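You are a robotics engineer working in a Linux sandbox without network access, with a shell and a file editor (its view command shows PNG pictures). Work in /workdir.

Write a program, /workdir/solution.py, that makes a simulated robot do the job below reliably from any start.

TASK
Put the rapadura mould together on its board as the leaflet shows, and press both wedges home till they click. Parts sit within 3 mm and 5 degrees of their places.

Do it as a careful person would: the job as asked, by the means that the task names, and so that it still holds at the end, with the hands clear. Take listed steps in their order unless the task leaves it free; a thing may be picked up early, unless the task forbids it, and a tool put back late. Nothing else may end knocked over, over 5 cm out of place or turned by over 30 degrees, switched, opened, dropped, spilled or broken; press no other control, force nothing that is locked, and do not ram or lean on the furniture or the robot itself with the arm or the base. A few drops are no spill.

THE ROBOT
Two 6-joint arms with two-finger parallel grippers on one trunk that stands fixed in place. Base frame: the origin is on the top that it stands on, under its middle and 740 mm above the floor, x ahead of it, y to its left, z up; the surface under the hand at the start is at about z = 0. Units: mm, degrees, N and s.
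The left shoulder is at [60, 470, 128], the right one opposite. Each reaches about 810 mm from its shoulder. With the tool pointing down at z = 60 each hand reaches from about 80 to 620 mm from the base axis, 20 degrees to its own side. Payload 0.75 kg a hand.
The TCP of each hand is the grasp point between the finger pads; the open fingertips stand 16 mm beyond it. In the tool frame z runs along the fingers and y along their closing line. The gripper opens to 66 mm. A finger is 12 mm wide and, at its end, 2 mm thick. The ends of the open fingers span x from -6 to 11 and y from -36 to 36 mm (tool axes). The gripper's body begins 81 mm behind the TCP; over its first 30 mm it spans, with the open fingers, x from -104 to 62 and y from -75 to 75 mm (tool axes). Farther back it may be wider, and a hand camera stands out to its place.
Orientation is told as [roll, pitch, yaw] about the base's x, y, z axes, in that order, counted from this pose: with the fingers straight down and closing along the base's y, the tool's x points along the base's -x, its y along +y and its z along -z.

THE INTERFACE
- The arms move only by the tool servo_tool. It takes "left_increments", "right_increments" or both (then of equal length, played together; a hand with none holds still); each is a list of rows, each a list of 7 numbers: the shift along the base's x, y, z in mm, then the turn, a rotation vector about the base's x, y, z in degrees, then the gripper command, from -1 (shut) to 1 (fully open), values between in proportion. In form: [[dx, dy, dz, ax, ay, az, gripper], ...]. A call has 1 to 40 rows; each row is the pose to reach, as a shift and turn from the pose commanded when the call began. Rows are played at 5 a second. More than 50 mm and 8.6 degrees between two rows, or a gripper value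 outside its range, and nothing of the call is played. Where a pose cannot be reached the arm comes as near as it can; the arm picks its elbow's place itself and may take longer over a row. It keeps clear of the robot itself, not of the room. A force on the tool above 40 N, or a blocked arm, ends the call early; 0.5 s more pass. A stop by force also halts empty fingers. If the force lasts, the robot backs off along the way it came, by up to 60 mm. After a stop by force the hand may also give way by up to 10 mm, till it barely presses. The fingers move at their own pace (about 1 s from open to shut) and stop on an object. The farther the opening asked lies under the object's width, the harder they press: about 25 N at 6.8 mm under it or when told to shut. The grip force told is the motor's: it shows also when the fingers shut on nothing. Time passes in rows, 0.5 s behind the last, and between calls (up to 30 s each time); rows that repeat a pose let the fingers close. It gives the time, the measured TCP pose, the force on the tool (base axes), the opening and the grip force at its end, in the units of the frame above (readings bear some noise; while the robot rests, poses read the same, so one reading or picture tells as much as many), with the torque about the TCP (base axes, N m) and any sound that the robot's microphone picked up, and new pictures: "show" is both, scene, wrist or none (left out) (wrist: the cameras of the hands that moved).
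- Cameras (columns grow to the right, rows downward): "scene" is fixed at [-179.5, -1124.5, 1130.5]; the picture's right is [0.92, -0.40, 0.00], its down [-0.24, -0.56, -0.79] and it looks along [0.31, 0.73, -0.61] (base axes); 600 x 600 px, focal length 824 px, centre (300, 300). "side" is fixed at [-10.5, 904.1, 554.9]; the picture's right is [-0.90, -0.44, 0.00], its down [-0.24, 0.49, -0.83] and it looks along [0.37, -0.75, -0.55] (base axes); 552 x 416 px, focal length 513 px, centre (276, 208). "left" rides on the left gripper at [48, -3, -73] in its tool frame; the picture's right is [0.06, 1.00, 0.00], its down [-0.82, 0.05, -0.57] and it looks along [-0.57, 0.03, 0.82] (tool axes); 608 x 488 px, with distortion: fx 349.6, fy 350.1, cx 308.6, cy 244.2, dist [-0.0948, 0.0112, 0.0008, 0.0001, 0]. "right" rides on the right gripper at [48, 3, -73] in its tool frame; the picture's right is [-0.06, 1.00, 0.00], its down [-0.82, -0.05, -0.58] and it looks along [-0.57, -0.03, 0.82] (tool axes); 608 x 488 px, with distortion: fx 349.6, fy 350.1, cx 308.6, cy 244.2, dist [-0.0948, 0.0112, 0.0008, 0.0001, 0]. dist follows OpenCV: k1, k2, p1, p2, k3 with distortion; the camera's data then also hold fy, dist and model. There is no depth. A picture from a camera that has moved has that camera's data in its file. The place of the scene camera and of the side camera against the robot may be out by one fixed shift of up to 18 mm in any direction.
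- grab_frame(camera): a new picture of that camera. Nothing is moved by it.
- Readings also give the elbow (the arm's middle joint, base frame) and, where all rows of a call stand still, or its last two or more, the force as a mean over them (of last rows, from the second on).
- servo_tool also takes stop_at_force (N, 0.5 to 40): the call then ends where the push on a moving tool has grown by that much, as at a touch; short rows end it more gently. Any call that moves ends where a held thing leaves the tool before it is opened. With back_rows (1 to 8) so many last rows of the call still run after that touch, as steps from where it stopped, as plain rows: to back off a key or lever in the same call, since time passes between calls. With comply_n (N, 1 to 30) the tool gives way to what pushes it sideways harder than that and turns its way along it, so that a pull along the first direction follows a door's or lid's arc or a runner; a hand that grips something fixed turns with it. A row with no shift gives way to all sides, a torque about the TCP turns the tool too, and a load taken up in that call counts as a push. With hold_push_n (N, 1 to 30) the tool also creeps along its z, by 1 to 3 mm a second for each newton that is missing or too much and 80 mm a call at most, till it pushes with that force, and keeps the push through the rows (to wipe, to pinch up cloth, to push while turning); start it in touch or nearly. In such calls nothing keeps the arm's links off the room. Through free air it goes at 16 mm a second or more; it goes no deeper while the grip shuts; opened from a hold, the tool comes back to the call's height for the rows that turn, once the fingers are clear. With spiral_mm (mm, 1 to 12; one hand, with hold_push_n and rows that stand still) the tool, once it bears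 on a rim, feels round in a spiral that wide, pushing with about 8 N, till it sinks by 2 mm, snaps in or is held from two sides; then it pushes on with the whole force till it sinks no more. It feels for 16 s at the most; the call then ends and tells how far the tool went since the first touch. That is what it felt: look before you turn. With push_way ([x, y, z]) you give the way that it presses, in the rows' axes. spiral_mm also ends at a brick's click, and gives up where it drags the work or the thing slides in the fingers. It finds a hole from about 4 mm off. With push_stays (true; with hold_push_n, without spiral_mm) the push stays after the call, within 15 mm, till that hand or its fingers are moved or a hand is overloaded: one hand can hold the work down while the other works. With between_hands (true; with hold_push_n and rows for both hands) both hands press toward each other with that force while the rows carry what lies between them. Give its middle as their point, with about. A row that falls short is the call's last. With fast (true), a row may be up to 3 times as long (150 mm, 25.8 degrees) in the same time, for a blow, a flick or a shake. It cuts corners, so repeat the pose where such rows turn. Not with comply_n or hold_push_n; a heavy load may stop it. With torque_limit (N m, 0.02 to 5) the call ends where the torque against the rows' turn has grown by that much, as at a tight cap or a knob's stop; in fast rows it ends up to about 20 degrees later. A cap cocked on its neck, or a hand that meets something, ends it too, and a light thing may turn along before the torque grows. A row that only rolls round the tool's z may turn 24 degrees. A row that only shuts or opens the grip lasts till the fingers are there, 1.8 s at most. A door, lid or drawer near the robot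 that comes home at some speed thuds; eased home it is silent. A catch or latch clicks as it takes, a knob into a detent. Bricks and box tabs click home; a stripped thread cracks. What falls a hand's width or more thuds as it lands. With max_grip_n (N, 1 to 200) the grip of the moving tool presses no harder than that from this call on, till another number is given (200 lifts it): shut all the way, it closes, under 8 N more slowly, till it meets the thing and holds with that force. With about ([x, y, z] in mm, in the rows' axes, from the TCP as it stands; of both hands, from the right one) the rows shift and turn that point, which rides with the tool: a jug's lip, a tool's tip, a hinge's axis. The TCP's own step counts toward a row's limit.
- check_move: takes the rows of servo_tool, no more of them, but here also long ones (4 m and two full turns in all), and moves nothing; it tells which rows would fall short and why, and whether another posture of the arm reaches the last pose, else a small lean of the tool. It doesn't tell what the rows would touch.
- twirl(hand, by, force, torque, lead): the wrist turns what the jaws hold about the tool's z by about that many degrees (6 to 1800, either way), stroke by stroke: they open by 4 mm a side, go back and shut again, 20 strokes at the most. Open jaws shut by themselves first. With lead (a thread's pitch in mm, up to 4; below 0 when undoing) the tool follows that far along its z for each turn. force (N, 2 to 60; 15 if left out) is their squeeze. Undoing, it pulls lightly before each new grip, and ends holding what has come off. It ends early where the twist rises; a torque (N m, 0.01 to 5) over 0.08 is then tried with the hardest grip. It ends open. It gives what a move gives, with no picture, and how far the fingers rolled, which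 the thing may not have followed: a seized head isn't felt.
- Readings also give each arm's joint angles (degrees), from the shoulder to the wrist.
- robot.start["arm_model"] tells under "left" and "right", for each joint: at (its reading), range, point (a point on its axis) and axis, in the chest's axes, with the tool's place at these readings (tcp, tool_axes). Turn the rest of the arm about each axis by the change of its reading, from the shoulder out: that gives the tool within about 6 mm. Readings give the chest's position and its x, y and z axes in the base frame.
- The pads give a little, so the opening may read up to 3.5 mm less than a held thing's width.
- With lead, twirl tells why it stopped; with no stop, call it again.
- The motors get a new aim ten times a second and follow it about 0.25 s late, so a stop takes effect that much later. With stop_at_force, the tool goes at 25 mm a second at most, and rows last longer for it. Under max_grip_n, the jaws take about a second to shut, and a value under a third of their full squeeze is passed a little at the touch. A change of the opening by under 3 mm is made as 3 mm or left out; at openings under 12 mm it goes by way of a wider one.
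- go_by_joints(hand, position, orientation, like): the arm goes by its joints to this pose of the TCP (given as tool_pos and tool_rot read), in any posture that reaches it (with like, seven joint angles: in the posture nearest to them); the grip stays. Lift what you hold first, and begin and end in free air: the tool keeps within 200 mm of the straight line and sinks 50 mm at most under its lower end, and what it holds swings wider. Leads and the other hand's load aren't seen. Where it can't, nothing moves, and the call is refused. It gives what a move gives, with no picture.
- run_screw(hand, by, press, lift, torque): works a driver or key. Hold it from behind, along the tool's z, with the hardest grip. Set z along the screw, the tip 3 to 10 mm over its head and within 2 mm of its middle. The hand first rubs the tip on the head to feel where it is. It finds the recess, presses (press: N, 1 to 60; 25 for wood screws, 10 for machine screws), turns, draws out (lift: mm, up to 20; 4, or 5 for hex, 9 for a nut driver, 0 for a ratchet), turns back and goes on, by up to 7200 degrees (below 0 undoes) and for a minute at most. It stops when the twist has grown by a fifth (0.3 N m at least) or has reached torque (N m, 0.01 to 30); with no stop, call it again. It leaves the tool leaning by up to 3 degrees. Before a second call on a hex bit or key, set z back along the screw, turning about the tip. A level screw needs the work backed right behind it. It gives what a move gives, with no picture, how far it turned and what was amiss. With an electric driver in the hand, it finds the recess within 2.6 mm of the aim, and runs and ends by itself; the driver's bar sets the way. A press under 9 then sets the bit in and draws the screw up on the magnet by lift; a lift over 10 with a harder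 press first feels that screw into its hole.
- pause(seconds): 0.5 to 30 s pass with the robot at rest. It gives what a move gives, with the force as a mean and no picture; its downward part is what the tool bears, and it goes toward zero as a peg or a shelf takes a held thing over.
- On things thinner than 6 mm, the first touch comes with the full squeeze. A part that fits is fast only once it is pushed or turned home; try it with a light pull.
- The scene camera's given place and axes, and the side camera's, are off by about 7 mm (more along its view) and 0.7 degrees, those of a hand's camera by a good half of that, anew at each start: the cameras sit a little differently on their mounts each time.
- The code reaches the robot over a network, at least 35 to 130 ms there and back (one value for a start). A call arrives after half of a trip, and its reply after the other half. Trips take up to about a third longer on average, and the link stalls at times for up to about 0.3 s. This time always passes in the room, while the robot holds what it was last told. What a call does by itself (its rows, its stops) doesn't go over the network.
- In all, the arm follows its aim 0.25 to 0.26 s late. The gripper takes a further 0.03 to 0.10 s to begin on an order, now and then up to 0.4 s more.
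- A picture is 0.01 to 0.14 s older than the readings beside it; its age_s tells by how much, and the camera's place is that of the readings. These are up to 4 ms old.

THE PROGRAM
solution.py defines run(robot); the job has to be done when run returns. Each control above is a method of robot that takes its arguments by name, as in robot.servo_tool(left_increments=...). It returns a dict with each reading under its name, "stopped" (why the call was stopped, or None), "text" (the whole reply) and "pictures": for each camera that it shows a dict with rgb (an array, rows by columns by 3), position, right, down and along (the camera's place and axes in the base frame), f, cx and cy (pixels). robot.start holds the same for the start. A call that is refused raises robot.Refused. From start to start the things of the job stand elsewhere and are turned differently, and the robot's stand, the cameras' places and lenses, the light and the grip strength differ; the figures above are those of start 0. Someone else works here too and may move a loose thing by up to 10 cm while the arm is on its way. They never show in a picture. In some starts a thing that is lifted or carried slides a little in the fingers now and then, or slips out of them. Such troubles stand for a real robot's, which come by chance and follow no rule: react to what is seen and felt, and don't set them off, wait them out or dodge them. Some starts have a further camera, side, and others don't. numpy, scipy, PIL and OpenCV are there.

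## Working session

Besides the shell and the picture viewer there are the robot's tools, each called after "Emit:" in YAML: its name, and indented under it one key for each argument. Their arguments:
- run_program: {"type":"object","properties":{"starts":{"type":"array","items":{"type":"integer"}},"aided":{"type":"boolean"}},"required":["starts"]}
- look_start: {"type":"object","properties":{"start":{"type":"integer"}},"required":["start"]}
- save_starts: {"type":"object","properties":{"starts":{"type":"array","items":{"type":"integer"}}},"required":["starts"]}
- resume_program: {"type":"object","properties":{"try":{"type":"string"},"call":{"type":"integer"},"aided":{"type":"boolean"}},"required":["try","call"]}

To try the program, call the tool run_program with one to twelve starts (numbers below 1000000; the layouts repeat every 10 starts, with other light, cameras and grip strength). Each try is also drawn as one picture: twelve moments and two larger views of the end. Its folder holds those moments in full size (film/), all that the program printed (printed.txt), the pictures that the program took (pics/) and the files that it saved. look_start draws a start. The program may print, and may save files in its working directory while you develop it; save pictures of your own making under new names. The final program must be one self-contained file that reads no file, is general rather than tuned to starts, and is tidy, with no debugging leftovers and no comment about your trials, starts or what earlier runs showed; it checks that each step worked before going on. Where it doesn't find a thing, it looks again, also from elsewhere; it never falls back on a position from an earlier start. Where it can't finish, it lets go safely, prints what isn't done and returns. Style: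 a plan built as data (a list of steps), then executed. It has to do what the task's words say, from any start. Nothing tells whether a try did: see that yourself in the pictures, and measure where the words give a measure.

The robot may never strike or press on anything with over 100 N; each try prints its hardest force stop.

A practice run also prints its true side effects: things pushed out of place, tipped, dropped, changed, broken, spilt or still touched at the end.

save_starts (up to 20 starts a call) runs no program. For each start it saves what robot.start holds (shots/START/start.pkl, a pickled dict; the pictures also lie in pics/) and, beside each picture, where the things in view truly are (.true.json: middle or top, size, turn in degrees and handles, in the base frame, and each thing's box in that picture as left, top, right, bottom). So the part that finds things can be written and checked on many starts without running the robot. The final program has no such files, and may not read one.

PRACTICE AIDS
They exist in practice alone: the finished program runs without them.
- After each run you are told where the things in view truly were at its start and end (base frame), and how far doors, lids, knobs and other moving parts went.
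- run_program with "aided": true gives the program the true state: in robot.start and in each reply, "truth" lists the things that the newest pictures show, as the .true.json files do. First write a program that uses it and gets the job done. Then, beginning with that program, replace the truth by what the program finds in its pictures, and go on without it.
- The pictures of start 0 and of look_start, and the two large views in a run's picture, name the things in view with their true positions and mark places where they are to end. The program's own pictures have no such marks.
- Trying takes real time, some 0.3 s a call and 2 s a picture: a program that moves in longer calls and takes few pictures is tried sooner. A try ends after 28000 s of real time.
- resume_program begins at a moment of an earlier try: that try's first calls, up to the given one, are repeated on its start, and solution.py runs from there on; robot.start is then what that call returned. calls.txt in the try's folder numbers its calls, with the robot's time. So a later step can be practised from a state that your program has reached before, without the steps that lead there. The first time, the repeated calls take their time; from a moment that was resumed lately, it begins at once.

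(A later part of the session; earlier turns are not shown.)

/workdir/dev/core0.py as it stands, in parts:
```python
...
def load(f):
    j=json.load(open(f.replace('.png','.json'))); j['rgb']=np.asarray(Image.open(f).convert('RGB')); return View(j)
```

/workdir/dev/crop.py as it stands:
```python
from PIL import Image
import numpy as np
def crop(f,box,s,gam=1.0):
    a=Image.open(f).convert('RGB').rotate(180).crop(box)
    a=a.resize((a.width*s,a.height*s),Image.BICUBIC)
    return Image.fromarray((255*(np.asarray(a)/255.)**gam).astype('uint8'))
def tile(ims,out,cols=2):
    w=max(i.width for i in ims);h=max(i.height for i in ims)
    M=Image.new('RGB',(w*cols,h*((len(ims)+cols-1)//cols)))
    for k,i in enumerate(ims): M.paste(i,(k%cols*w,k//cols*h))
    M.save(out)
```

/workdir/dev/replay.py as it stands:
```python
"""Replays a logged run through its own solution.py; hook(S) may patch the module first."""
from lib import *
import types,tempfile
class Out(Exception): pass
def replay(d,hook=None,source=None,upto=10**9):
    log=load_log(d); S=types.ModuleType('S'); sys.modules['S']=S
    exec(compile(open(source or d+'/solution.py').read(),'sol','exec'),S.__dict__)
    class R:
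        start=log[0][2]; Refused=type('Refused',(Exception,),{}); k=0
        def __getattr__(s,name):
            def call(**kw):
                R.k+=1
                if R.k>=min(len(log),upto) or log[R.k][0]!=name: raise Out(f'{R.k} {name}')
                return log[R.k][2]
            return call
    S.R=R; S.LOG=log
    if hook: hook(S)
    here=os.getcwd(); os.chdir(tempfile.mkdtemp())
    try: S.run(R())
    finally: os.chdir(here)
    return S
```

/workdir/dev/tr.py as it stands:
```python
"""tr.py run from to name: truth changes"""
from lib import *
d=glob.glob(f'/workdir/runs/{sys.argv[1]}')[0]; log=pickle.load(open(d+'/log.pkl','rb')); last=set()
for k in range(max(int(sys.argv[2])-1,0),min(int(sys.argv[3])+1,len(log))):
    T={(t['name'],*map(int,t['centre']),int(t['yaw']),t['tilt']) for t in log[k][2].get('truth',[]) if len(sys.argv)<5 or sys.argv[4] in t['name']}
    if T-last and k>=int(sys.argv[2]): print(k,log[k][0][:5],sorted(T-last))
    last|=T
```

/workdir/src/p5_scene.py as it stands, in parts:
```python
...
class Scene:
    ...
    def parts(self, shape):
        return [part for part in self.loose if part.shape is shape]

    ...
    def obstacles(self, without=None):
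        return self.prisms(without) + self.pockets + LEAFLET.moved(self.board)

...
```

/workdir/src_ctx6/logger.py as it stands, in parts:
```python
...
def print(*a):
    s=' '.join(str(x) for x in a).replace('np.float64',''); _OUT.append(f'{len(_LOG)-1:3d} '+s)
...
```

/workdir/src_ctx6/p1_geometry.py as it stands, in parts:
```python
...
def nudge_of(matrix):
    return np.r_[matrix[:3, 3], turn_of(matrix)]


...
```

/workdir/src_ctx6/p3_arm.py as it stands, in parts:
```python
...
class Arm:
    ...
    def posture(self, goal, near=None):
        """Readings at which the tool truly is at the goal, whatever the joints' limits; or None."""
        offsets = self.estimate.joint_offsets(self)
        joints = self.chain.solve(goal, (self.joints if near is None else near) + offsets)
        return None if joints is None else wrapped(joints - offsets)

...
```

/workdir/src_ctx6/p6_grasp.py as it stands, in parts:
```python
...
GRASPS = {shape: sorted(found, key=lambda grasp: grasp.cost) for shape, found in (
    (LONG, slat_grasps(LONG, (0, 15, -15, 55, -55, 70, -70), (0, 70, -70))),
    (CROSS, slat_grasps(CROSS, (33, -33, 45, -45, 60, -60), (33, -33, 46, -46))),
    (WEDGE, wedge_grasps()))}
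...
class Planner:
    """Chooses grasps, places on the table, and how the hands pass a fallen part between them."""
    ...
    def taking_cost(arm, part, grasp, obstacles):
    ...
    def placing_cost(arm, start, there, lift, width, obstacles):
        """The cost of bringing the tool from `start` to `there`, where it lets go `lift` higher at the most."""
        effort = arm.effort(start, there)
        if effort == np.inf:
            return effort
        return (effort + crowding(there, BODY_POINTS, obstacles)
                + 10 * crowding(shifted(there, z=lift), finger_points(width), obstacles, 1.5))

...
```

Emit:
run_program:
  starts: [75,64,74,76,77,78,79,80,81,82]
  aided: true

```text
start 75: the program ran to its end; ended at 548 s after 366 calls; force stops 0; side effects: none; picture: runs/023_start75/film.png
truly, at the start (base frame, mm): long slat middle [322.0, 376.0, 21.0], turned -14.0 degrees; long slat middle [395.0, 465.0, 21.0], turned -1.0 degrees; long slat middle [393.0, 523.0, 21.0], turned -2.0 degrees; cross slat middle [113.0, -142.0, 18.0], turned -90.0 degrees; cross slat middle [191.0, -143.0, 18.0], turned -83.0 degrees; cross slat middle [242.0, -133.0, 18.0], turned -88.0 degrees; cross slat middle [294.0, -141.0, 18.0], turned -80.0 degrees; wedge middle [463.0, -91.0, 37.0], turned -92.0 degrees; wedge middle [461.0, -145.0, 37.0], turned -92.0 degrees; wedge holder middle [462.0, -113.0, 11.0], turned -92.0 degrees; leaflet middle [657.0, 151.0, 133.0], turned -92.0 degrees
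truly, at the end (base frame, mm): long slat middle [386.0, 150.0, 46.0], turned -90.0 degrees; long slat middle [253.0, 150.0, 46.0], turned -90.0 degrees; long slat middle [319.0, 150.0, 46.0], turned -90.0 degrees; cross slat middle [320.0, 256.0, 48.0], turned 0.0 degrees; cross slat middle [319.0, 46.0, 48.0], turned 0.0 degrees; cross slat middle [320.0, 185.0, 48.0], turned 180.0 degrees; cross slat middle [320.0, 115.0, 48.0], turned 180.0 degrees; wedge middle [353.0, 27.0, 61.0], turned -90.0 degrees; wedge middle [287.0, 27.0, 61.0], turned -90.0 degrees; wedge holder middle [462.0, -113.0, 11.0], turned -92.0 degrees; rapadura block middle [658.0, -385.0, 51.0], turned -82.0 degrees
365 clear the hands
366 The mould is together, and both wedges have clicked.

start 64: the program ran to its end; ended at 1137 s after 671 calls; force stops 0; side effects: none; picture: runs/023_start64/film.png
truly, at the start (base frame, mm): long slat middle [328.0, 357.0, 21.0], turned 5.0 degrees; long slat middle [376.0, 453.0, 21.0], turned 2.0 degrees; long slat middle [341.0, 543.0, 21.0], turned 11.0 degrees; cross slat middle [98.0, -71.0, 18.0], turned -92.0 degrees; cross slat middle [168.0, -96.0, 18.0], turned -71.0 degrees; cross slat middle [272.0, -154.0, 18.0], turned -85.0 degrees; cross slat middle [392.0, -194.0, 18.0], turned -72.0 degrees; wedge middle [471.0, -8.0, 37.0], turned -108.0 degrees; wedge middle [454.0, -59.0, 37.0], turned -108.0 degrees; wedge holder middle [465.0, -28.0, 11.0], turned -108.0 degrees; leaflet middle [638.0, 197.0, 133.0], turned -93.0 degrees
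truly, at the end (base frame, mm): long slat middle [386.0, 151.0, 46.0], turned 90.0 degrees; long slat middle [254.0, 151.0, 46.0], turned 90.0 degrees; long slat middle [320.0, 151.0, 46.0], turned -90.0 degrees; cross slat middle [320.0, 115.0, 48.0], turned -180.0 degrees; cross slat middle [320.0, 185.0, 48.0], turned 180.0 degrees; cross slat middle [321.0, 46.0, 48.0], turned -180.0 degrees; cross slat middle [320.0, 256.0, 48.0], turned -180.0 degrees; wedge middle [353.0, 27.0, 61.0], turned -90.0 degrees; wedge middle [287.0, 27.0, 61.0], turned -90.0 degrees; rapadura block middle [658.0, -385.0, 51.0], turned -82.0 degrees
670 clear the hands
671 The mould is together, and both wedges have clicked.

start 74: the program ran to its end; ended at 616 s after 398 calls; force stops 0; side effects: none; picture: runs/023_start74/film.png
truly, at the start (base frame, mm): long slat middle [328.0, 357.0, 21.0], turned 5.0 degrees; long slat middle [376.0, 453.0, 21.0], turned 2.0 degrees; long slat middle [341.0, 543.0, 21.0], turned 11.0 degrees; cross slat middle [98.0, -71.0, 18.0], turned -92.0 degrees; cross slat middle [168.0, -96.0, 18.0], turned -71.0 degrees; cross slat middle [272.0, -154.0, 18.0], turned -85.0 degrees; cross slat middle [392.0, -194.0, 18.0], turned -72.0 degrees; wedge middle [471.0, -8.0, 37.0], turned -108.0 degrees; wedge middle [454.0, -59.0, 37.0], turned -108.0 degrees; wedge holder middle [465.0, -28.0, 11.0], turned -108.0 degrees; leaflet middle [638.0, 197.0, 133.0], turned -93.0 degrees
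truly, at the end (base frame, mm): long slat middle [386.0, 151.0, 46.0], turned 90.0 degrees; long slat middle [320.0, 151.0, 46.0], turned -90.0 degrees; long slat middle [254.0, 151.0, 46.0], turned -90.0 degrees; cross slat middle [320.0, 256.0, 48.0], turned 0.0 degrees; cross slat middle [321.0, 46.0, 48.0], turned 0.0 degrees; cross slat middle [320.0, 186.0, 48.0], turned -180.0 degrees; cross slat middle [320.0, 116.0, 48.0], turned 0.0 degrees; wedge middle [353.0, 27.0, 61.0], turned -90.0 degrees; wedge middle [287.0, 27.0, 61.0], turned -90.0 degrees; rapadura block middle [658.0, -385.0, 51.0], turned -82.0 degrees
397 clear the hands
398 The mould is together, and both wedges have clicked.

start 76: the program ran to its end; ended at 527 s after 352 calls; force stops 0; side effects: none; picture: runs/023_start76/film.png
truly, at the start (base frame, mm): long slat middle [354.0, 376.0, 21.0], turned 3.0 degrees; long slat middle [374.0, 442.0, 21.0], turned -1.0 degrees; long slat middle [358.0, 521.0, 21.0], turned -13.0 degrees; cross slat middle [131.0, -106.0, 18.0], turned -128.0 degrees; cross slat middle [225.0, -160.0, 18.0], turned -95.0 degrees; cross slat middle [440.0, -170.0, 18.0], turned -85.0 degrees; cross slat middle [281.0, -155.0, 18.0], turned -87.0 degrees; wedge middle [555.0, -104.0, 37.0], turned -126.0 degrees; wedge middle [524.0, -148.0, 37.0], turned -126.0 degrees; wedge holder middle [543.0, -121.0, 11.0], turned -126.0 degrees; leaflet middle [637.0, 172.0, 133.0], turned -94.0 degrees
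truly, at the end (base frame, mm): long slat middle [321.0, 151.0, 46.0], turned 90.0 degrees; long slat middle [255.0, 151.0, 46.0], turned -90.0 degrees; long slat middle [387.0, 151.0, 46.0], turned -90.0 degrees; cross slat middle [321.0, 47.0, 48.0], turned 0.0 degrees; cross slat middle [320.0, 185.0, 48.0], turned -180.0 degrees; cross slat middle [321.0, 255.0, 48.0], turned 0.0 degrees; cross slat middle [321.0, 115.0, 48.0], turned -180.0 degrees; wedge middle [353.0, 27.0, 61.0], turned -90.0 degrees; wedge middle [287.0, 27.0, 61.0], turned -90.0 degrees; rapadura block middle [658.0, -385.0, 51.0], turned -82.0 degrees
351 clear the hands
352 The mould is together, and both wedges have clicked.

start 77: the program ran to its end; ended at 518 s after 373 calls; force stops 0; side effects: none; picture: runs/023_start77/film.png
truly, at the start (base frame, mm): long slat middle [331.0, 375.0, 21.0], turned 0.0 degrees; long slat middle [310.0, 434.0, 21.0], turned -3.0 degrees; long slat middle [357.0, 512.0, 21.0], turned 11.0 degrees; cross slat middle [170.0, -33.0, 18.0], turned -81.0 degrees; cross slat middle [258.0, -138.0, 18.0], turned -81.0 degrees; cross slat middle [333.0, -135.0, 18.0], turned -91.0 degrees; cross slat middle [400.0, -141.0, 18.0], turned -78.0 degrees; wedge middle [488.0, -53.0, 37.0], turned -109.0 degrees; wedge middle [471.0, -104.0, 37.0], turned -109.0 degrees; rapadura block middle [658.0, -385.0, 51.0], turned -82.0 degrees; leaflet middle [618.0, 242.0, 133.0], turned -94.0 degrees; rapadura block middle [655.0, -420.0, 17.0], turned -93.0 degrees; rapadura block middle [660.0, -350.0, 17.0], turned -86.0 degrees
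truly, at the end (base frame, mm): long slat middle [320.0, 150.0, 46.0], turned -90.0 degrees; long slat middle [386.0, 150.0, 46.0], turned -90.0 degrees; long slat middle [254.0, 150.0, 46.0], turned -90.0 degrees; cross slat middle [319.0, 255.0, 48.0], turned 0.0 degrees; cross slat middle [320.0, 185.0, 48.0], turned 180.0 degrees; cross slat middle [319.0, 115.0, 48.0], turned 180.0 degrees; cross slat middle [320.0, 46.0, 48.0], turned 0.0 degrees; wedge middle [353.0, 27.0, 61.0], turned -90.0 degrees; wedge middle [287.0, 27.0, 61.0], turned -90.0 degrees; leaflet middle [618.0, 242.0, 133.0], turned -94.0 degrees; rapadura block middle [658.0, -385.0, 51.0], turned -82.0 degrees; rapadura block middle [655.0, -420.0, 17.0], turned -93.0 degrees
372 clear the hands
373 The mould is together, and both wedges have clicked.

start 78: the program ran to its end; ended at 486 s after 309 calls; force stops 0; side effects: none; picture: runs/023_start78/film.png
truly, at the start (base frame, mm): long slat middle [311.0, 364.0, 21.0], turned 6.0 degrees; long slat middle [341.0, 437.0, 21.0], turned 0.0 degrees; long slat middle [337.0, 478.0, 21.0], turned 3.0 degrees; cross slat middle [113.0, -137.0, 18.0], turned -103.0 degrees; cross slat middle [181.0, -157.0, 18.0], turned -100.0 degrees; cross slat middle [268.0, -139.0, 18.0], turned -70.0 degrees; cross slat middle [395.0, -161.0, 18.0], turned -60.0 degrees; wedge middle [524.0, -97.0, 37.0], turned -91.0 degrees; wedge middle [523.0, -151.0, 37.0], turned -91.0 degrees; wedge holder middle [523.0, -118.0, 11.0], turned -91.0 degrees; leaflet middle [622.0, 192.0, 133.0], turned -91.0 degrees
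truly, at the end (base frame, mm): long slat middle [386.0, 150.0, 46.0], turned 90.0 degrees; long slat middle [320.0, 150.0, 46.0], turned -90.0 degrees; long slat middle [254.0, 150.0, 46.0], turned -90.0 degrees; cross slat middle [319.0, 255.0, 48.0], turned 180.0 degrees; cross slat middle [319.0, 185.0, 48.0], turned 180.0 degrees; cross slat middle [319.0, 115.0, 48.0], turned 0.0 degrees; cross slat middle [320.0, 46.0, 48.0], turned 0.0 degrees; wedge middle [353.0, 27.0, 61.0], turned -90.0 degrees; wedge middle [287.0, 27.0, 61.0], turned -90.0 degrees; rapadura block middle [658.0, -385.0, 51.0], turned -82.0 degrees; wedge holder middle [523.0, -118.0, 11.0], turned -91.0 degrees
308 clear the hands
309 The mould is together, and both wedges have clicked.

start 79: the program ran to its end; ended at 697 s after 455 calls; force stops 0; side effects: none; picture: runs/023_start79/film.png
truly, at the start (base frame, mm): long slat middle [345.0, 361.0, 21.0], turned -4.0 degrees; long slat middle [309.0, 433.0, 21.0], turned -11.0 degrees; long slat middle [400.0, 531.0, 21.0], turned -3.0 degrees; cross slat middle [127.0, -67.0, 18.0], turned -72.0 degrees; cross slat middle [253.0, -155.0, 18.0], turned -88.0 degrees; cross slat middle [212.0, -152.0, 18.0], turned -88.0 degrees; cross slat middle [468.0, -107.0, 18.0], turned -110.0 degrees; wedge middle [550.0, -64.0, 37.0], turned -83.0 degrees; wedge middle [557.0, -117.0, 37.0], turned -83.0 degrees; rapadura block middle [658.0, -385.0, 51.0], turned -82.0 degrees; rapadura block middle [655.0, -420.0, 17.0], turned -93.0 degrees; rapadura block middle [660.0, -350.0, 17.0], turned -86.0 degrees; leaflet middle [626.0, 218.0, 133.0], turned -85.0 degrees
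truly, at the end (base frame, mm): long slat middle [320.0, 151.0, 46.0], turned -90.0 degrees; long slat middle [386.0, 151.0, 46.0], turned -90.0 degrees; long slat middle [254.0, 151.0, 46.0], turned -90.0 degrees; cross slat middle [320.0, 256.0, 48.0], turned 0.0 degrees; cross slat middle [319.0, 186.0, 48.0], turned 180.0 degrees; cross slat middle [320.0, 116.0, 48.0], turned 0.0 degrees; cross slat middle [320.0, 47.0, 48.0], turned -180.0 degrees; wedge middle [353.0, 27.0, 61.0], turned -90.0 degrees; wedge middle [287.0, 27.0, 61.0], turned -90.0 degrees; rapadura block middle [658.0, -385.0, 51.0], turned -82.0 degrees; leaflet middle [626.0, 218.0, 133.0], turned -85.0 degrees; rapadura block middle [655.0, -420.0, 17.0], turned -93.0 degrees
454 clear the hands
455 The mould is together, and both wedges have clicked.

start 80: the program ran to its end; ended at 872 s after 588 calls; force stops 0; side effects: none; picture: runs/023_start80/film.png
truly, at the start (base frame, mm): long slat middle [391.0, 372.0, 21.0], turned -13.0 degrees; long slat middle [352.0, 455.0, 21.0], turned -6.0 degrees; long slat middle [444.0, 538.0, 21.0], turned 13.0 degrees; cross slat middle [191.0, -52.0, 18.0], turned -72.0 degrees; cross slat middle [281.0, -154.0, 18.0], turned -94.0 degrees; cross slat middle [357.0, -166.0, 18.0], turned -92.0 degrees; cross slat middle [409.0, -197.0, 18.0], turned -102.0 degrees; wedge middle [493.0, -91.0, 37.0], turned -86.0 degrees; wedge middle [497.0, -145.0, 37.0], turned -86.0 degrees; wedge holder middle [495.0, -112.0, 11.0], turned -86.0 degrees; leaflet middle [687.0, 148.0, 133.0], turned -86.0 degrees
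truly, at the end (base frame, mm): long slat middle [436.0, 151.0, 46.0], turned -90.0 degrees; long slat middle [370.0, 151.0, 46.0], turned -90.0 degrees; long slat middle [304.0, 151.0, 46.0], turned -90.0 degrees; cross slat middle [371.0, 46.0, 48.0], turned 0.0 degrees; cross slat middle [369.0, 185.0, 48.0], turned -180.0 degrees; cross slat middle [370.0, 116.0, 48.0], turned 0.0 degrees; cross slat middle [369.0, 255.0, 48.0], turned -180.0 degrees; wedge middle [337.0, 27.0, 61.0], turned -90.0 degrees; wedge middle [403.0, 27.0, 61.0], turned -90.0 degrees; wedge holder middle [495.0, -113.0, 11.0], turned -86.0 degrees
587 clear the hands
588 The mould is together, and both wedges have clicked.

start 81: the program ran to its end; ended at 545 s after 370 calls; force stops 0; side effects: none; picture: runs/023_start81/film.png
truly, at the start (base frame, mm): long slat middle [348.0, 397.0, 21.0], turned 1.0 degrees; long slat middle [351.0, 469.0, 21.0], turned 1.0 degrees; long slat middle [453.0, 532.0, 21.0], turned -6.0 degrees; cross slat middle [172.0, -160.0, 18.0], turned -122.0 degrees; cross slat middle [311.0, -138.0, 18.0], turned -108.0 degrees; cross slat middle [403.0, -197.0, 18.0], turned -91.0 degrees; cross slat middle [434.0, -160.0, 18.0], turned -90.0 degrees; wedge middle [502.0, -146.0, 37.0], turned -61.0 degrees; wedge middle [528.0, -194.0, 37.0], turned -61.0 degrees; wedge holder middle [512.0, -165.0, 11.0], turned -61.0 degrees; leaflet middle [665.0, 135.0, 133.0], turned -87.0 degrees
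truly, at the end (base frame, mm): long slat middle [370.0, 150.0, 46.0], turned 90.0 degrees; long slat middle [304.0, 149.0, 46.0], turned -90.0 degrees; long slat middle [436.0, 150.0, 46.0], turned -90.0 degrees; cross slat middle [370.0, 185.0, 48.0], turned -180.0 degrees; cross slat middle [369.0, 115.0, 48.0], turned -180.0 degrees; cross slat middle [370.0, 45.0, 48.0], turned 0.0 degrees; cross slat middle [370.0, 255.0, 48.0], turned 1.0 degrees; wedge middle [403.0, 27.0, 61.0], turned -90.0 degrees; wedge middle [337.0, 27.0, 61.0], turned -90.0 degrees; wedge holder middle [512.0, -165.0, 11.0], turned -61.0 degrees
369 clear the hands
370 The mould is together, and both wedges have clicked.

start 82: the program ran to its end; ended at 538 s after 374 calls; force stops 0; side effects: none; picture: runs/023_start82/film.png
truly, at the start (base frame, mm): long slat middle [341.0, 362.0, 21.0], turned 3.0 degrees; long slat middle [455.0, 434.0, 21.0], turned -13.0 degrees; long slat middle [402.0, 539.0, 21.0], turned -9.0 degrees; cross slat middle [165.0, -191.0, 18.0], turned -91.0 degrees; cross slat middle [253.0, -165.0, 18.0], turned -103.0 degrees; cross slat middle [316.0, -138.0, 18.0], turned -87.0 degrees; cross slat middle [429.0, -132.0, 18.0], turned -81.0 degrees; wedge middle [507.0, -131.0, 37.0], turned -94.0 degrees; wedge middle [503.0, -185.0, 37.0], turned -94.0 degrees; wedge holder middle [505.0, -153.0, 11.0], turned -94.0 degrees; leaflet middle [620.0, 141.0, 133.0], turned -93.0 degrees
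truly, at the end (base frame, mm): long slat middle [254.0, 150.0, 46.0], turned 90.0 degrees; long slat middle [386.0, 151.0, 46.0], turned -90.0 degrees; long slat middle [320.0, 151.0, 46.0], turned -90.0 degrees; cross slat middle [321.0, 255.0, 48.0], turned 180.0 degrees; cross slat middle [321.0, 115.0, 48.0], turned -180.0 degrees; cross slat middle [321.0, 185.0, 48.0], turned 0.0 degrees; cross slat middle [321.0, 45.0, 48.0], turned 0.0 degrees; wedge middle [353.0, 27.0, 61.0], turned -90.0 degrees; wedge middle [287.0, 27.0, 61.0], turned -91.0 degrees; wedge holder middle [505.0, -153.0, 11.0], turned -94.0 degrees; rapadura block middle [658.0, -385.0, 51.0], turned -82.0 degrees
373 clear the hands
374 The mould is together, and both wedges have clicked.
```

```bash
cd /workdir && grep -E "TROUBLE|relay|fallen\?|slide |!! [^N]" runs/023_*/out.txt | sed 's/runs.023_start//; s/.out.txt//' | cut -c1-220; for d in runs/023_*; do echo -n "$d pushes:"; grep -E "push 12|snap" $d/out.txt | awk '{printf " %s", ($2=="push"?"p":"S")}'; echo -n " pecks:"; grep -c peck $d/out.txt; done
```

```text
64: 61    !! stopped in row 6 (left hand): the held thing left the tool; the commanded pose is now the measured one None 0.0 [379.1 453.2 136.9]
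64: 61 stand long slat 2 in its groove: TROUBLE the long slat has slipped out of the fingers
64: 91      fallen? 0.66 890 [376.1 480.1   7.9] up [-0.0, -1.0, -0.02]
64:122   relay left [376.1 480.1   7.9] [([3.0, -14.0, 20.0], [0.0, 1.0, -0.0]), ([73.0, 14.0, 20.0], [0.0, -1.0, -0.0]), ([-3.0, 0.0, 36.0], [0.0, 0.0, -1.0])]
64:185 lay cross slat 1 into its notches: TROUBLE the cross slat is not where it was
64:223      fallen? 0.73 796 [ 289.6 -154.6    6.3] up [-0.0, 1.0, 0.01]
64:223      fallen? 0.81 326 [ 415.2 -190.2    6.1] up [-0.0, -1.0, 0.0]
64:223      fallen? 0.38 210 [ 81.7 -47.8  26.6] up [-0.09, 0.8, 0.59]
64:223      fallen? 0.75 538 [167.1 -97.2  18.3] up [-0.0, -0.0, 1.0]
64:259      fallen? 0.86 385 [ 97.6 -71.6  18.4] up [-0.0, -0.01, 1.0]
64:259      fallen? 0.79 608 [ 214.6 -137.3   18.3] up [-0.0, 0.01, 1.0]
64:373   relay right [ 289.6 -154.6    6.3] [([-36.0, 14.0, 18.0], [0.0, -1.0, -0.0]), ([36.0, 0.0, 34.0], [0.0, 0.0, -1.0])]
64:442   relay right [ 415.2 -190.2    6.1] [([-36.0, -14.0, 18.0], [0.0, 1.0, -0.0]), ([36.0, 0.0, 34.0], [0.0, 0.0, -1.0])]
64:450    !! stopped in row 4 (right hand): the held thing left the tool; the commanded pose is now the measured one None 0.0 [ 411.3 -154.1   44.4]
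64:450 lay cross slat 4 into its notches: TROUBLE the cross slat has slipped out of the fingers
64:485      fallen? 0.67 796 [ 416.9 -188.9    8.1] up [-0.01, 1.0, 0.01]
64:485   relay right [ 416.9 -188.9    8.1] [([-36.0, 14.0, 18.0], [0.0, -1.0, -0.0]), ([36.0, 0.0, 34.0], [0.0, 0.0, -1.0])]
79:206    !! stopped in row 2 (left hand): the held thing left the tool; the commanded pose is now the measured one None 0.0 [256.  -76.9  68.5]
79:206 lay cross slat 3 into its notches: TROUBLE the cross slat has slipped out of the fingers
79:243      fallen? 0.75 597 [287.1 -77.1  17.9] up [-0.0, 0.01, 1.0]
80:139    !! stopped in row 7 (left hand): the held thing left the tool; the commanded pose is now the measured one None 0.0 [ 349.2 -101.9  157.5]
80:139 lay cross slat 2 into its notches: TROUBLE the cross slat has slipped out of the fingers
80:171      fallen? 0.71 581 [ 354.2 -131.8   17.7] up [0.0, -0.03, 1.0]
80:171      fallen? 0.78 233 [189.8 -50.8  17.7] up [0.0, 0.01, 1.0]
80:526 press wedge 2 home: TROUBLE the wedge is not home in its seat
runs/023_start64 pushes: p S p p S pecks:9
runs/023_start74 pushes: p S p p S pecks:7
runs/023_start75 pushes: p S p S pecks:8
runs/023_start76 pushes: p S p p S pecks:7
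runs/023_start77 pushes: p S p S pecks:9
runs/023_start78 pushes: p S p S pecks:7
runs/023_start79 pushes: p S p S pecks:10
runs/023_start80 pushes: p S p p p p p S pecks:13
runs/023_start81 pushes: p S p S pecks:9
runs/023_start82 pushes: p S p S pecks:10
```

```bash
cd /workdir/dev && python3 tr.py 023_start64 0 230 cross | cut -c1-260 | head -30; sed -n 1,200p ../runs/023_start64/out.txt | grep -vE "hover|still|line up|peck|down" | sed -n 1,45p | cut -c1-200
```

```text
0 start [('cross slat', 98, -71, 18, -92, 0), ('cross slat', 168, -96, 18, -71, 0), ('cross slat', 272, -154, 18, -85, 0), ('cross slat', 392, -194, 18, -72, 0)]
150 servo [('cross slat', 290, -153, 6, -86, 90), ('cross slat', 415, -189, 6, -78, 90)]
  0 find the board
 13 find the wedges
 15   found wedge [((472.0), (-10.0), (37.0), -107), ((457.0), (-61.0), (37.0), -106)]
 15 find the cross slats
 19   found cross slat [((393.0), (-197.0), (18.0), 108), ((273.0), (-157.0), (18.0), 95), ((170.0), (-99.0), (18.0), 109), ((100.0), (-75.0), (18.0), 88)]
 19 stand long slat 1 in its groove
 22   found long slat [((375.0), (452.0), (21.0), 2), ((343.0), (542.0), (21.0), 11), ((327.0), (355.0), (21.0), 5)]
 22   chose [326.8 355.1  20.5] [ -3.    0.   36.2   0.   -0.  180. ] 0.7
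 26    take 45 [ 2.8  0.9  1.2 -0.1  0.1  0.2]
 29    take 32 [ 0.  -1.   0.6 -0.6 -0.1 -0.3]
 32    gripped 11.6 [-0.8 -0.4  0.7]
 50      in seat 0.8 336 [-0.7 -0.2  0.4  0.4  0.   0. ]
 50 stand long slat 2 in its groove
 50   chose [374.7 452.   20.5] [ 3.   0.  36.2  0.   0.   0. ] 0.7
 53    take 45 [ 4.5  0.8  0.2  0.1 -0.2 -0. ]
 55    take 32 [-0.   0.2  0.6 -0.1 -0.  -0. ]
 59    gripped 11.6 [ 1.   0.1 -0.2]
 61    !! stopped in row 6 (left hand): the held thing left the tool; the commanded pose is now the measured one None 0.0 [379.1 453.2 136.9]
 61 stand long slat 2 in its groove: TROUBLE the long slat has slipped out of the fingers
 61 recover
 72      in seat 0.81 337 [-0.7 -0.3  0.4  0.4  0.1  0. ]
 74      in seat 0.23 340 [ 0.9  0.2 -0.7  1.1  0.3  0.1]
 76      in seat 0.29 176 [ 0.4 -0.7 -4.9  3.   0.  -0. ]
 78      in seat 0.29 206 [-0.6 -0.9 -5.9  3.2 -1.1  0.2]
 80      in seat 0.24 294 [1.6 0.3 2.4 1.1 0.  0.5]
 80 stand long slat 2 in its groove
 91      fallen? 0.66 890 [376.1 480.1   7.9] up [-0.0, -1.0, -0.02]
 93   found long slat [((376.0), (480.0), (8.0), 0), ((342.0), (543.0), (21.0), 11)]
 93   chose [342.  543.3  20.5] [ 3.   0.  36.2  0.   0.   0. ] 0.7
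 98    take 45 [ 2.2  1.1  1.6  0.1 -0.   0.1]
101    gripped 11.6 [ 0.3 -0.1  0.2]
122      in seat 0.81 338 [-0.1 -0.2  0.3  0.4  0.2  0.1]
122 stand long slat 3 in its groove
122   relay left [376.1 480.1   7.9] [([3.0, -14.0, 20.0], [0.0, 1.0, -0.0]), ([73.0, 14.0, 20.0], [0.0, -1.0, -0.0]), ([-3.0, 0.0, 36.0], [0.0, 0.0, -1.0])]
127      confirm 0.87 207 [ 2.8  1.7 -1.3  1.1 -0.  -0.3]
127    take 45 [ 1.8 -1.7 -1.5  1.1 -0.1  0. ]
130    gripped 40.3 [0.8 0.5 0.2]
137      confirm 0.87 165 [ 0.7 -0.8  1.1 -1.2 -0.3 -0. ]
137    take 45 [ 2.6  1.6  1.4 -0.8  0.2  0. ]
139      confirm 0.85 170 [ 0.2 -0.1 -0.3 -0.1 -0.   0.1]
139    take 32 [ 0.4  0.   0.8 -0.1  0.3 -0.1]
143    gripped 40.3 [-0.6 -0.1 -0.2]
155      confirm 0.8 224 [ 0.3  0.6 -1.1  0.2  0.4  0.1]
155    take 45 [-1.5 -0.4  0.4 -0.4 -0.5  0. ]
158    gripped 11.6 [0.6 0.6 0.5]
```

```bash
cd /workdir && cat > dev/w2.py <<'EOF'
from lib import *
import re
for d in sys.argv[1:]:
  for d in sorted(glob.glob(f'/workdir/runs/{d}')):
    log=pickle.load(open(d+'/log.pkl','rb')); out=open(d+'/out.txt').read().split('\n'); on=False; print(d)
    for i,l in enumerate(out):
        if 'press wedge' in l: on=True; print(l)
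        if not on: continue
        k=int(l[:4]) if l[:4].strip().isdigit() else None
        if k is None: continue
        def w(k):
            T=[t for t in log[k][2].get('truth',[]) if t['name']=='wedge' and 20<t['centre'][1]<36 and t['centre'][2]<115 and t['centre'][0]<420]
            if not T or 'right_tool_pos' not in log[k][2]: return ''
            tx=log[k][2]['right_tool_pos'][0]
            t=min(T,key=lambda t:abs(t['centre'][0]-tx)); x=t['centre'][0]; x0=min((287,353,337,403),key=lambda a:abs(a-x))
            return f"  T along {27-t['centre'][1]:+.0f} across {x-x0:+.0f} z {t['centre'][2]-61:+.0f} tilt {t['tilt']} yaw {t['yaw']}"
        if 'chose' in l or 'snap' in l or ('hover' in l and 'hover' not in out[i+1]) or 'push 12' in l or 'push 24' in l or 'push 40' in l: print(l[:90],w(k))
EOF
cd dev; python3 w2.py 023_start74 023_start76 023_start80
```

```text
/workdir/runs/023_start74
310 press wedge 1 home
310   chose [455.9 -60.6  37. ] [  5.4   0.   57.5  23.5  -0.  178.5] 1.8 
340    hover 0.5 0.28 [-0.5  0.5  5.   0.2  0.3  0.1] [1.2 1.2 1.7]   T along -1 across +1 z +5 tilt 1 yaw -90.0
341    push 12 [-0.4  0.5 -3.9 -0.4  0.2 -0.1] [-4.1 -7.4  6.4]   T along -1 across +0 z +1 tilt 1 yaw -90.0
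343    !! None snap 28.8 [287.4  32.6  88.3]   T along -1 across +0 z +0 tilt 1 yaw -90.0
347 press wedge 2 home
347   chose [471.   -9.3  37. ] [11.2  0.  55.9  0.  15.   0. ] 3.5   T along +0 across +0 z +0 tilt 0 yaw -90.0
365    hover 0.5 0.41 [ 0.1  0.1  5.1  0.4  0.3 -0. ] [-0.1  2.   3.2]   T along -2 across +0 z +5 tilt 0 yaw -90.0
370    hover 0.5 0.73 [0.6 0.8 3.5 0.4 0.2 0.1] [5.1 5.7 1.7]   T along -2 across +0 z +5 tilt 2 yaw -90.0
371    push 12 [ 0.  -0.2 -3.8 -0.3  0.2  0.1] [-3.2 -5.7  5.8]   T along -2 across +0 z +1 tilt 2 yaw -90.0
374    push 24 [ 0.9  0.2 -4.2 -0.1  0.5 -0.1] [-1.8 -4.9 12.6]   T along -2 across +1 z +1 tilt 2 yaw -90.0
378    push 40 [ 1.2  2.  -6.8 -0.2  0.8 -0.2] [-4.6 -8.9 21.9]   T along -3 across +1 z +0 tilt 1 yaw -90.0
388    hover 2 0.53 [ 0.8  0.1  5.5  0.   0.4 -0. ] [6.8 9.2 0.2]   T along -1 across +0 z +7 tilt 0 yaw -90.0
389    push 12 [ 0.2  0.1 -5.9 -0.6  0.3 -0. ] [-5.9 -9.1  4.3]   T along -1 across +0 z +1 tilt 1 yaw -90.0
392    push 24 [ 0.4  0.4 -6.3 -0.5  0.3 -0. ] [ 0.4 -2.2 15.1]   T along -2 across +0 z +1 tilt 1 yaw -90.0
393    !! None snap 28.8 [353.3  25.6  84.1]   T along -1 across +0 z +0 tilt 1 yaw -90.0
/workdir/runs/023_start76
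268 press wedge 1 home
268   chose [ 525.9 -143.6   37. ] [  5.4   0.   57.5  23.5  -0.  178.5] 1.9 
292    hover 0.5 0.89 [-1.1 -0.1  5.7  0.2  0.7  0. ] [ 3.4  6.8 -2.2]   T along -1 across +1 z +5 tilt 0 yaw -90.0
293    push 12 [ 0.1  0.3 -4.1 -0.2  0.1  0. ] [-1.8 -5.   7.8]   T along -1 across +0 z +1 tilt 0 yaw -90.0
296    push 24 [ 0.2  0.6 -4.3 -0.1  0.4 -0.1] [ 0.8 -1.1 19.3]   T along -1 across +0 z +1 tilt 1 yaw -90.0
297    !! None snap 29.0 [283.4  35.5  88.4]   T along -1 across +0 z +0 tilt 1 yaw -90.0
301 press wedge 2 home
301   chose [554.8 -98.8  37. ] [11.2  0.  55.9  0.  15.   0. ] 3.9   T along +0 across +0 z +0 tilt 0 yaw -90.0
320    hover 0.5 0.68 [ 0.6 -0.3  2.6 -0.2  0.1  0.2] [1.6 2.7 3.5]   T along +0 across +0 z +3 tilt 0 yaw -90.0
326    hover 0.5 1.24 [0.6 1.5 5.9 0.3 0.2 0.2] [-4.8 -9.2 -4.5]   T along -2 across +2 z +7 tilt 3 yaw -90.0
327    push 12 [ 0.1 -0.5 -5.8 -0.4  0.4  0. ] [-3.8 -5.4  4.2]   T along -1 across +2 z +1 tilt 3 yaw -90.0
330    push 24 [ 0.3  0.7 -7.1 -0.2  0.5 -0. ] [-1.6 -2.5 15.5]   T along -2 across +2 z +0 tilt 2 yaw -90.0
334    push 40 [ 0.7  1.9 -7.6 -0.3  0.8 -0. ] [ -8.8 -14.3  18.5]   T along -3 across +2 z +0 tilt 0 yaw -90.0
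343    hover 2 0.42 [0.9 0.7 5.6 0.3 0.5 0.2] [-3.2 -6.6 -2.8]   T along -2 across +1 z +7 tilt 0 yaw -90.0
344    push 12 [ 0.1 -0.4 -5.6 -0.4  0.4  0. ] [-2.2 -3.4  8.2]   T along -1 across +1 z +1 tilt 1 yaw -90.0
347    !! None snap 29.0 [350.   27.2  88.4]   T along -1 across +1 z +0 tilt 1 yaw -90.0
/workdir/runs/023_start80
407 press wedge 1 home
407   chose [492.3 -92.6  37. ] [  5.4   0.   57.5  23.5  -0.  178.5] 1.7 
432    hover 0.5 0.15 [ 0.3  0.   1.7 -0.2  0.2 -0.1] [-1.6 -2.4 -0.1]   T along -1 across +0 z +2 tilt 1 yaw -90.0
433    push 12 [ 0.5  0.9 -0.5  0.   0.3 -0. ] [-4.8 -9.9  9.3]   T along -2 across +0 z +1 tilt 1 yaw -90.0
434    !! None snap 28.8 [337.   34.5  92.4]   T along -1 across +0 z +0 tilt 2 yaw -90.0
438 press wedge 2 home
438   chose [ 495.8 -146.1   37. ] [11.2  0.  55.9  0.  15.   0. ] 3.4   T along +0 across +0 z +0 tilt 0 yaw -90.0
461    hover 0.5 0.83 [-0.   1.4  9.8  0.3  0.4  0. ] [8.8 9.4 1.9]   T along -3 across +0 z +11 tilt 0 yaw -90.0
467    hover 0.5 2.72 [ 2.4  1.9  3.5  0.3 -0.1 -0.1] [ 8.7  9.5 -0.9]   T along -2 across +1 z +6 tilt 2 yaw -90.0
468    push 12 [ 0.2  0.5 -5.1 -0.3  0.3  0.2] [-6.4 -9.1  4.2]   T along -2 across +1 z +1 tilt 2 yaw -90.0
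471    push 24 [ 0.8  0.9 -6.8 -0.5  0.5  0.1] [ -7.3 -10.4  11.3]   T along -3 across +2 z +0 tilt 1 yaw -90.0
475    push 40 [ 1.   1.7 -6.6 -0.3  0.5  0.1] [-0.3 -3.3 26.8]   T along -3 across +2 z +0 tilt 0 yaw -90.0
487    hover 2 0.49 [0.9 1.1 6.7 0.3 0.1 0.1] [ 8.8 11.6  0.9]   T along -2 across +1 z +8 tilt 1 yaw -90.0
489    hover 2 0.86 [1.5 1.5 4.8 0.3 0.1 0.1] [ 8.7 11.8  0.3]   T along -2 across +1 z +7 tilt 1 yaw -90.0
490    push 12 [ 0.3  0.5 -6.2 -0.5  0.4  0. ] [-1.  -3.6  6.3]   T along -3 across +1 z +1 tilt 1 yaw -90.0
493    push 24 [ 1.1  0.9 -7.  -0.3  0.3 -0.2] [ 1.5  0.8 17.2]   T along -3 across +2 z +1 tilt 0 yaw -90.0
497    push 40 [ 1.7  1.3 -7.9 -0.5  0.6  0.1] [ -7.2 -12.   19.2]   T along -3 across +2 z +0 tilt 1 yaw -90.0
506    hover -1 2.08 [-0.2  2.3  5.7  0.3  0.2 -0.1] [-0.6 -2.9 -1.9]   T along -3 across +2 z +8 tilt 1 yaw -90.0
512    hover -1 3.99 [ 1.6  3.3  4.1  0.2  0.  -0.1] [ 6.1  4.1 -0.5]   T along -2 across +3 z +6 tilt 2 yaw -90.0
513    push 12 [ 0.3  0.4 -6.2 -0.4  0.6  0. ] [-6.  -9.5  5.3]   T along -2 across +3 z +0 tilt 1 yaw -90.0
516    push 24 [ 0.5  1.5 -6.1 -0.4  0.6  0.1] [-5.2 -7.9 12.7]   T along -3 across +3 z +0 tilt 0 yaw -90.0
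520    push 40 [ 1.   2.  -7.1 -0.3  0.8  0.1] [-4.4 -9.5 23. ]   T along -3 across +4 z +0 tilt 0 yaw -90.0
526 press wedge 2 home: TROUBLE the wedge is not home in its seat
534 press wedge 2 home
534   chose [405.   26.4  60.1] [11.2  0.  55.9  0.  15.   0. ] 6.5   T along +0 across +4 z +0 tilt 6 yaw -90.0
553    hover 0.5 0.54 [0.2 0.2 5.7 0.4 0.1 0. ] [ 9.1 12.3  1.6]   T along -3 across +0 z +7 tilt 1 yaw -90.0
559    hover 0.5 3.31 [ 3.1  1.7  3.6  0.3 -0.3  0. ] [ 7.6  8.2 -0.2]   T along -2 across +2 z +7 tilt 3 yaw -90.0
560    push 12 [ 0.3  0.3 -6.7 -0.6  0.6  0.1] [ -8.2 -11.9   5.3]   T along -2 across +2 z +0 tilt 2 yaw -90.0
563    push 24 [ 0.4  1.5 -6.9 -0.4  0.5  0.1] [-0.2  1.6 17.7]   T along -3 across +2 z +0 tilt 1 yaw -90.0
567    push 40 [ 0.9  2.1 -7.3 -0.3  0.6  0.1] [ 1.  -1.  28.7]   T along -3 across +2 z +0 tilt 0 yaw -90.0
579    hover 2 0.15 [1.3 0.5 5.  0.1 0.2 0.4] [ 8.3 12.5  0.5]   T along -2 across +1 z +6 tilt 1 yaw -89.0
581    hover 2 0.92 [ 1.8  1.5  4.9  0.1  0.2 -0. ] [ 8.6 10.9 -0.3]   T along -2 across +2 z +8 tilt 1 yaw -90.0
582    push 12 [-0.7  0.4 -6.5 -0.5  0.6  0.1] [-1.6 -1.6  9.4]   T along -2 across +1 z +2 tilt 1 yaw -90.0
583    !! None snap 28.8 [402.3  28.5  85.7]   T along -1 across +1 z +0 tilt 2 yaw -90.0
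```

```bash
cd /workdir/dev && cat > t_w.py <<'EOF'
from replay import *
def hook(S):
    ch=S.Planner.choose
    def choose(self,arm,parts,goals,lift=0):
        if parts[0].shape is S.WEDGE:
            for part in parts:
                ob=self.scene.obstacles(without=part); print('part',part.middle,'goal',goals[0][:3,3])
                for g in S.GRASPS[S.WEDGE]:
                    if g.seats and g.cost<7:
                        there=goals[0]@g.shut_pose
                        print('   ',S.nudge_of(g.open_pose@S.DOWN).round(0),round(g.cost,1),'take',round(self.taking_cost(arm,part,g,ob),1),'place',round(self.placing_cost(arm,part.place@g.open_pose,there,lift,g.width,ob),1),arm.posture(part.place@g.open_pose),arm.posture(there))
        return ch(self,arm,parts,goals,lift)
    S.Planner.choose=choose
    import builtins; builtins.LIM=None
S=replay('/workdir/runs/023_start80',hook,upto=440)
EOF
python3 t_w.py 2>&1 | tail -50 | cut -c1-200
```

```text
part [492.3 -92.6  37. ] goal [336.1  39.5  30. ]
    [ 9.  0. 57.  0.  0.  0.] 0.0 take inf place inf [ 41.8  52.   38.2  -1.2  88.7 129.3] [ 61.8  51.4  34.7  -1.5  93.1 152.5]
    [  3.   0.  57.   0.  -0. 180.] 0.0 take inf place inf [ 42.3  53.7  34.9  -1.2  90.3 -50.2] [ 62.1  54.3  29.1  -1.5  95.9 -27.2]
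    [11.  0. 56.  0. 15.  0.] 1.6 take 1.6 place 1.9 [ 37.3  42.4  57.7  12.   70.8 121.4] [ 59.   37.2  62.4   6.9  67.  147.3]
    [  7.   0.  57.   0. -15.   0.] 1.6 take inf place inf None None
    [   1.    0.   56.   23.   -0. -178.] 1.6 take inf place inf None None
    [  5.   0.  57.  23.  -0. 178.] 1.6 take 1.6 place 0.2 [ 37.8  43.2  55.9  11.8  71.7 -57.8] [ 59.3  38.3  60.    6.7  68.2 -32.2]
    [13.  0. 55.  0. 25.  0.] 4.3 take 4.3 place 1.8 [ 34.2  38.9  66.7  23.1  62.2 112.5] [ 56.9  31.6  74.7  15.5  52.9 139.8]
    [  5.   0.  57.   0. -25.   0.] 4.3 take inf place inf None None
    [  -1.    0.   55.   39.   -0. -176.] 4.3 take inf place inf None None
    [  7.  -0.  57.  39.  -0. 176.] 4.3 take 4.3 place 0.2 [ 34.8  39.4  65.3  22.7  62.9 -66.5] [ 57.3  32.4  72.7  15.   53.9 -39.3]
part [ 495.8 -146.1   37. ] goal [336.1  39.5  30. ]
    [ 9.  0. 57.  0.  0.  0.] 0.0 take 0.0 place inf [ 37.2  42.   56.9  -0.8  79.8 123.7] [ 61.8  51.4  34.7  -1.5  93.1 152.5]
    [  3.   0.  57.   0.  -0. 180.] 0.0 take 0.0 place inf [ 37.7  42.9  55.2  -0.9  80.6 -55.7] [ 62.1  54.3  29.1  -1.5  95.9 -27.2]
    [11.  0. 56.  0. 15.  0.] 1.6 take 1.6 place 1.9 [ 32.1  36.1  69.1  13.7  67.1 113.8] [ 59.   37.2  62.4   6.9  67.  147.3]
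    [  7.   0.  57.   0. -15.   0.] 1.6 take 1.6 place inf [ 41.8  51.7  39.7 -12.8  96.2 127.9] None
    [   1.    0.   56.   23.   -0. -178.] 1.6 take inf place inf [ 42.2  53.3  37.  -12.9  97.5 -51.8] None
    [  5.   0.  57.  23.  -0. 178.] 1.6 take 1.6 place 0.2 [ 32.7  36.7  67.8  13.4  67.7 -65.4] [ 59.3  38.3  60.    6.7  68.2 -32.2]
    [13.  0. 55.  0. 25.  0.] 4.3 take 4.3 place 1.8 [ 28.7  34.   75.6  25.4  61.1 104.1] [ 56.9  31.6  74.7  15.5  52.9 139.8]
    [  5.   0.  57.   0. -25.   0.] 4.3 take inf place inf [ 44.4  66.1  13.6 -21.7 114.  125. ] None
    [  -1.    0.   55.   39.   -0. -176.] 4.3 take inf place inf None None
    [  7.  -0.  57.  39.  -0. 176.] 4.3 take 4.3 place 0.2 [ 29.3  34.3  74.5  25.   61.6 -74.9] [ 57.3  32.4  72.7  15.   53.9 -39.3]
part [ 495.8 -146.1   37. ] goal [401.9  39.3  30. ]
    [ 9.  0. 57.  0.  0.  0.] 0.0 take 0.0 place inf [ 37.   42.3  56.8  -0.4  79.6 123.2] None
    [  3.   0.  57.   0.  -0. 180.] 0.0 take 0.0 place inf [ 37.6  43.2  55.2  -0.4  80.4 -56.2] None
    [11.  0. 56.  0. 15.  0.] 1.6 take 1.6 place 1.8 [ 32.   36.5  69.1  14.1  66.9 113.3] [ 53.1  47.9  43.4   8.2  76.1 142.3]
    [  7.   0.  57.   0. -15.   0.] 1.6 take 1.6 place inf [ 41.6  52.1  39.7 -12.4  96.1 127.4] None
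    [   1.    0.   56.   23.   -0. -178.] 1.6 take inf place inf [ 42.1  53.6  37.  -12.4  97.3 -52.4] None
    [  5.   0.  57.  23.  -0. 178.] 1.6 take 1.6 place inf [ 32.6  37.   67.8  13.9  67.5 -65.9] [ 53.5  49.7  39.7   8.   78.  -37.1]
    [13.  0. 55.  0. 25.  0.] 4.3 take 4.3 place 1.8 [ 28.5  34.4  75.5  25.8  61.  103.6] [ 50.9  40.6  59.3  16.8  60.8 135.2]
    [  5.   0.  57.   0. -25.   0.] 4.3 take inf place inf [ 44.2  66.5  13.6 -21.3 113.8 124.5] None
    [  -1.    0.   55.   39.   -0. -176.] 4.3 take inf place inf None None
    [  7.  -0.  57.  39.  -0. 176.] 4.3 take 4.3 place 0.3 [ 29.1  34.7  74.5  25.5  61.4 -75.4] [ 51.3  41.6  57.   16.4  62.  -43.9]
l
  File "sol", line 654, in move
  File "sol", line 650, in go
  File "sol", line 604, in follow
  File "sol", line 614, in send
  File "sol", line 1887, in call
  File "/workdir/dev/replay.py", line 13, in call
    if R.k>=min(len(log),upto) or log[R.k][0]!=name: raise Out(f'{R.k} {name}')
                                                     ^^^^^^^^^^^^^^^^^^^^^^^^^^
replay.Out: 440 servo_tool
```

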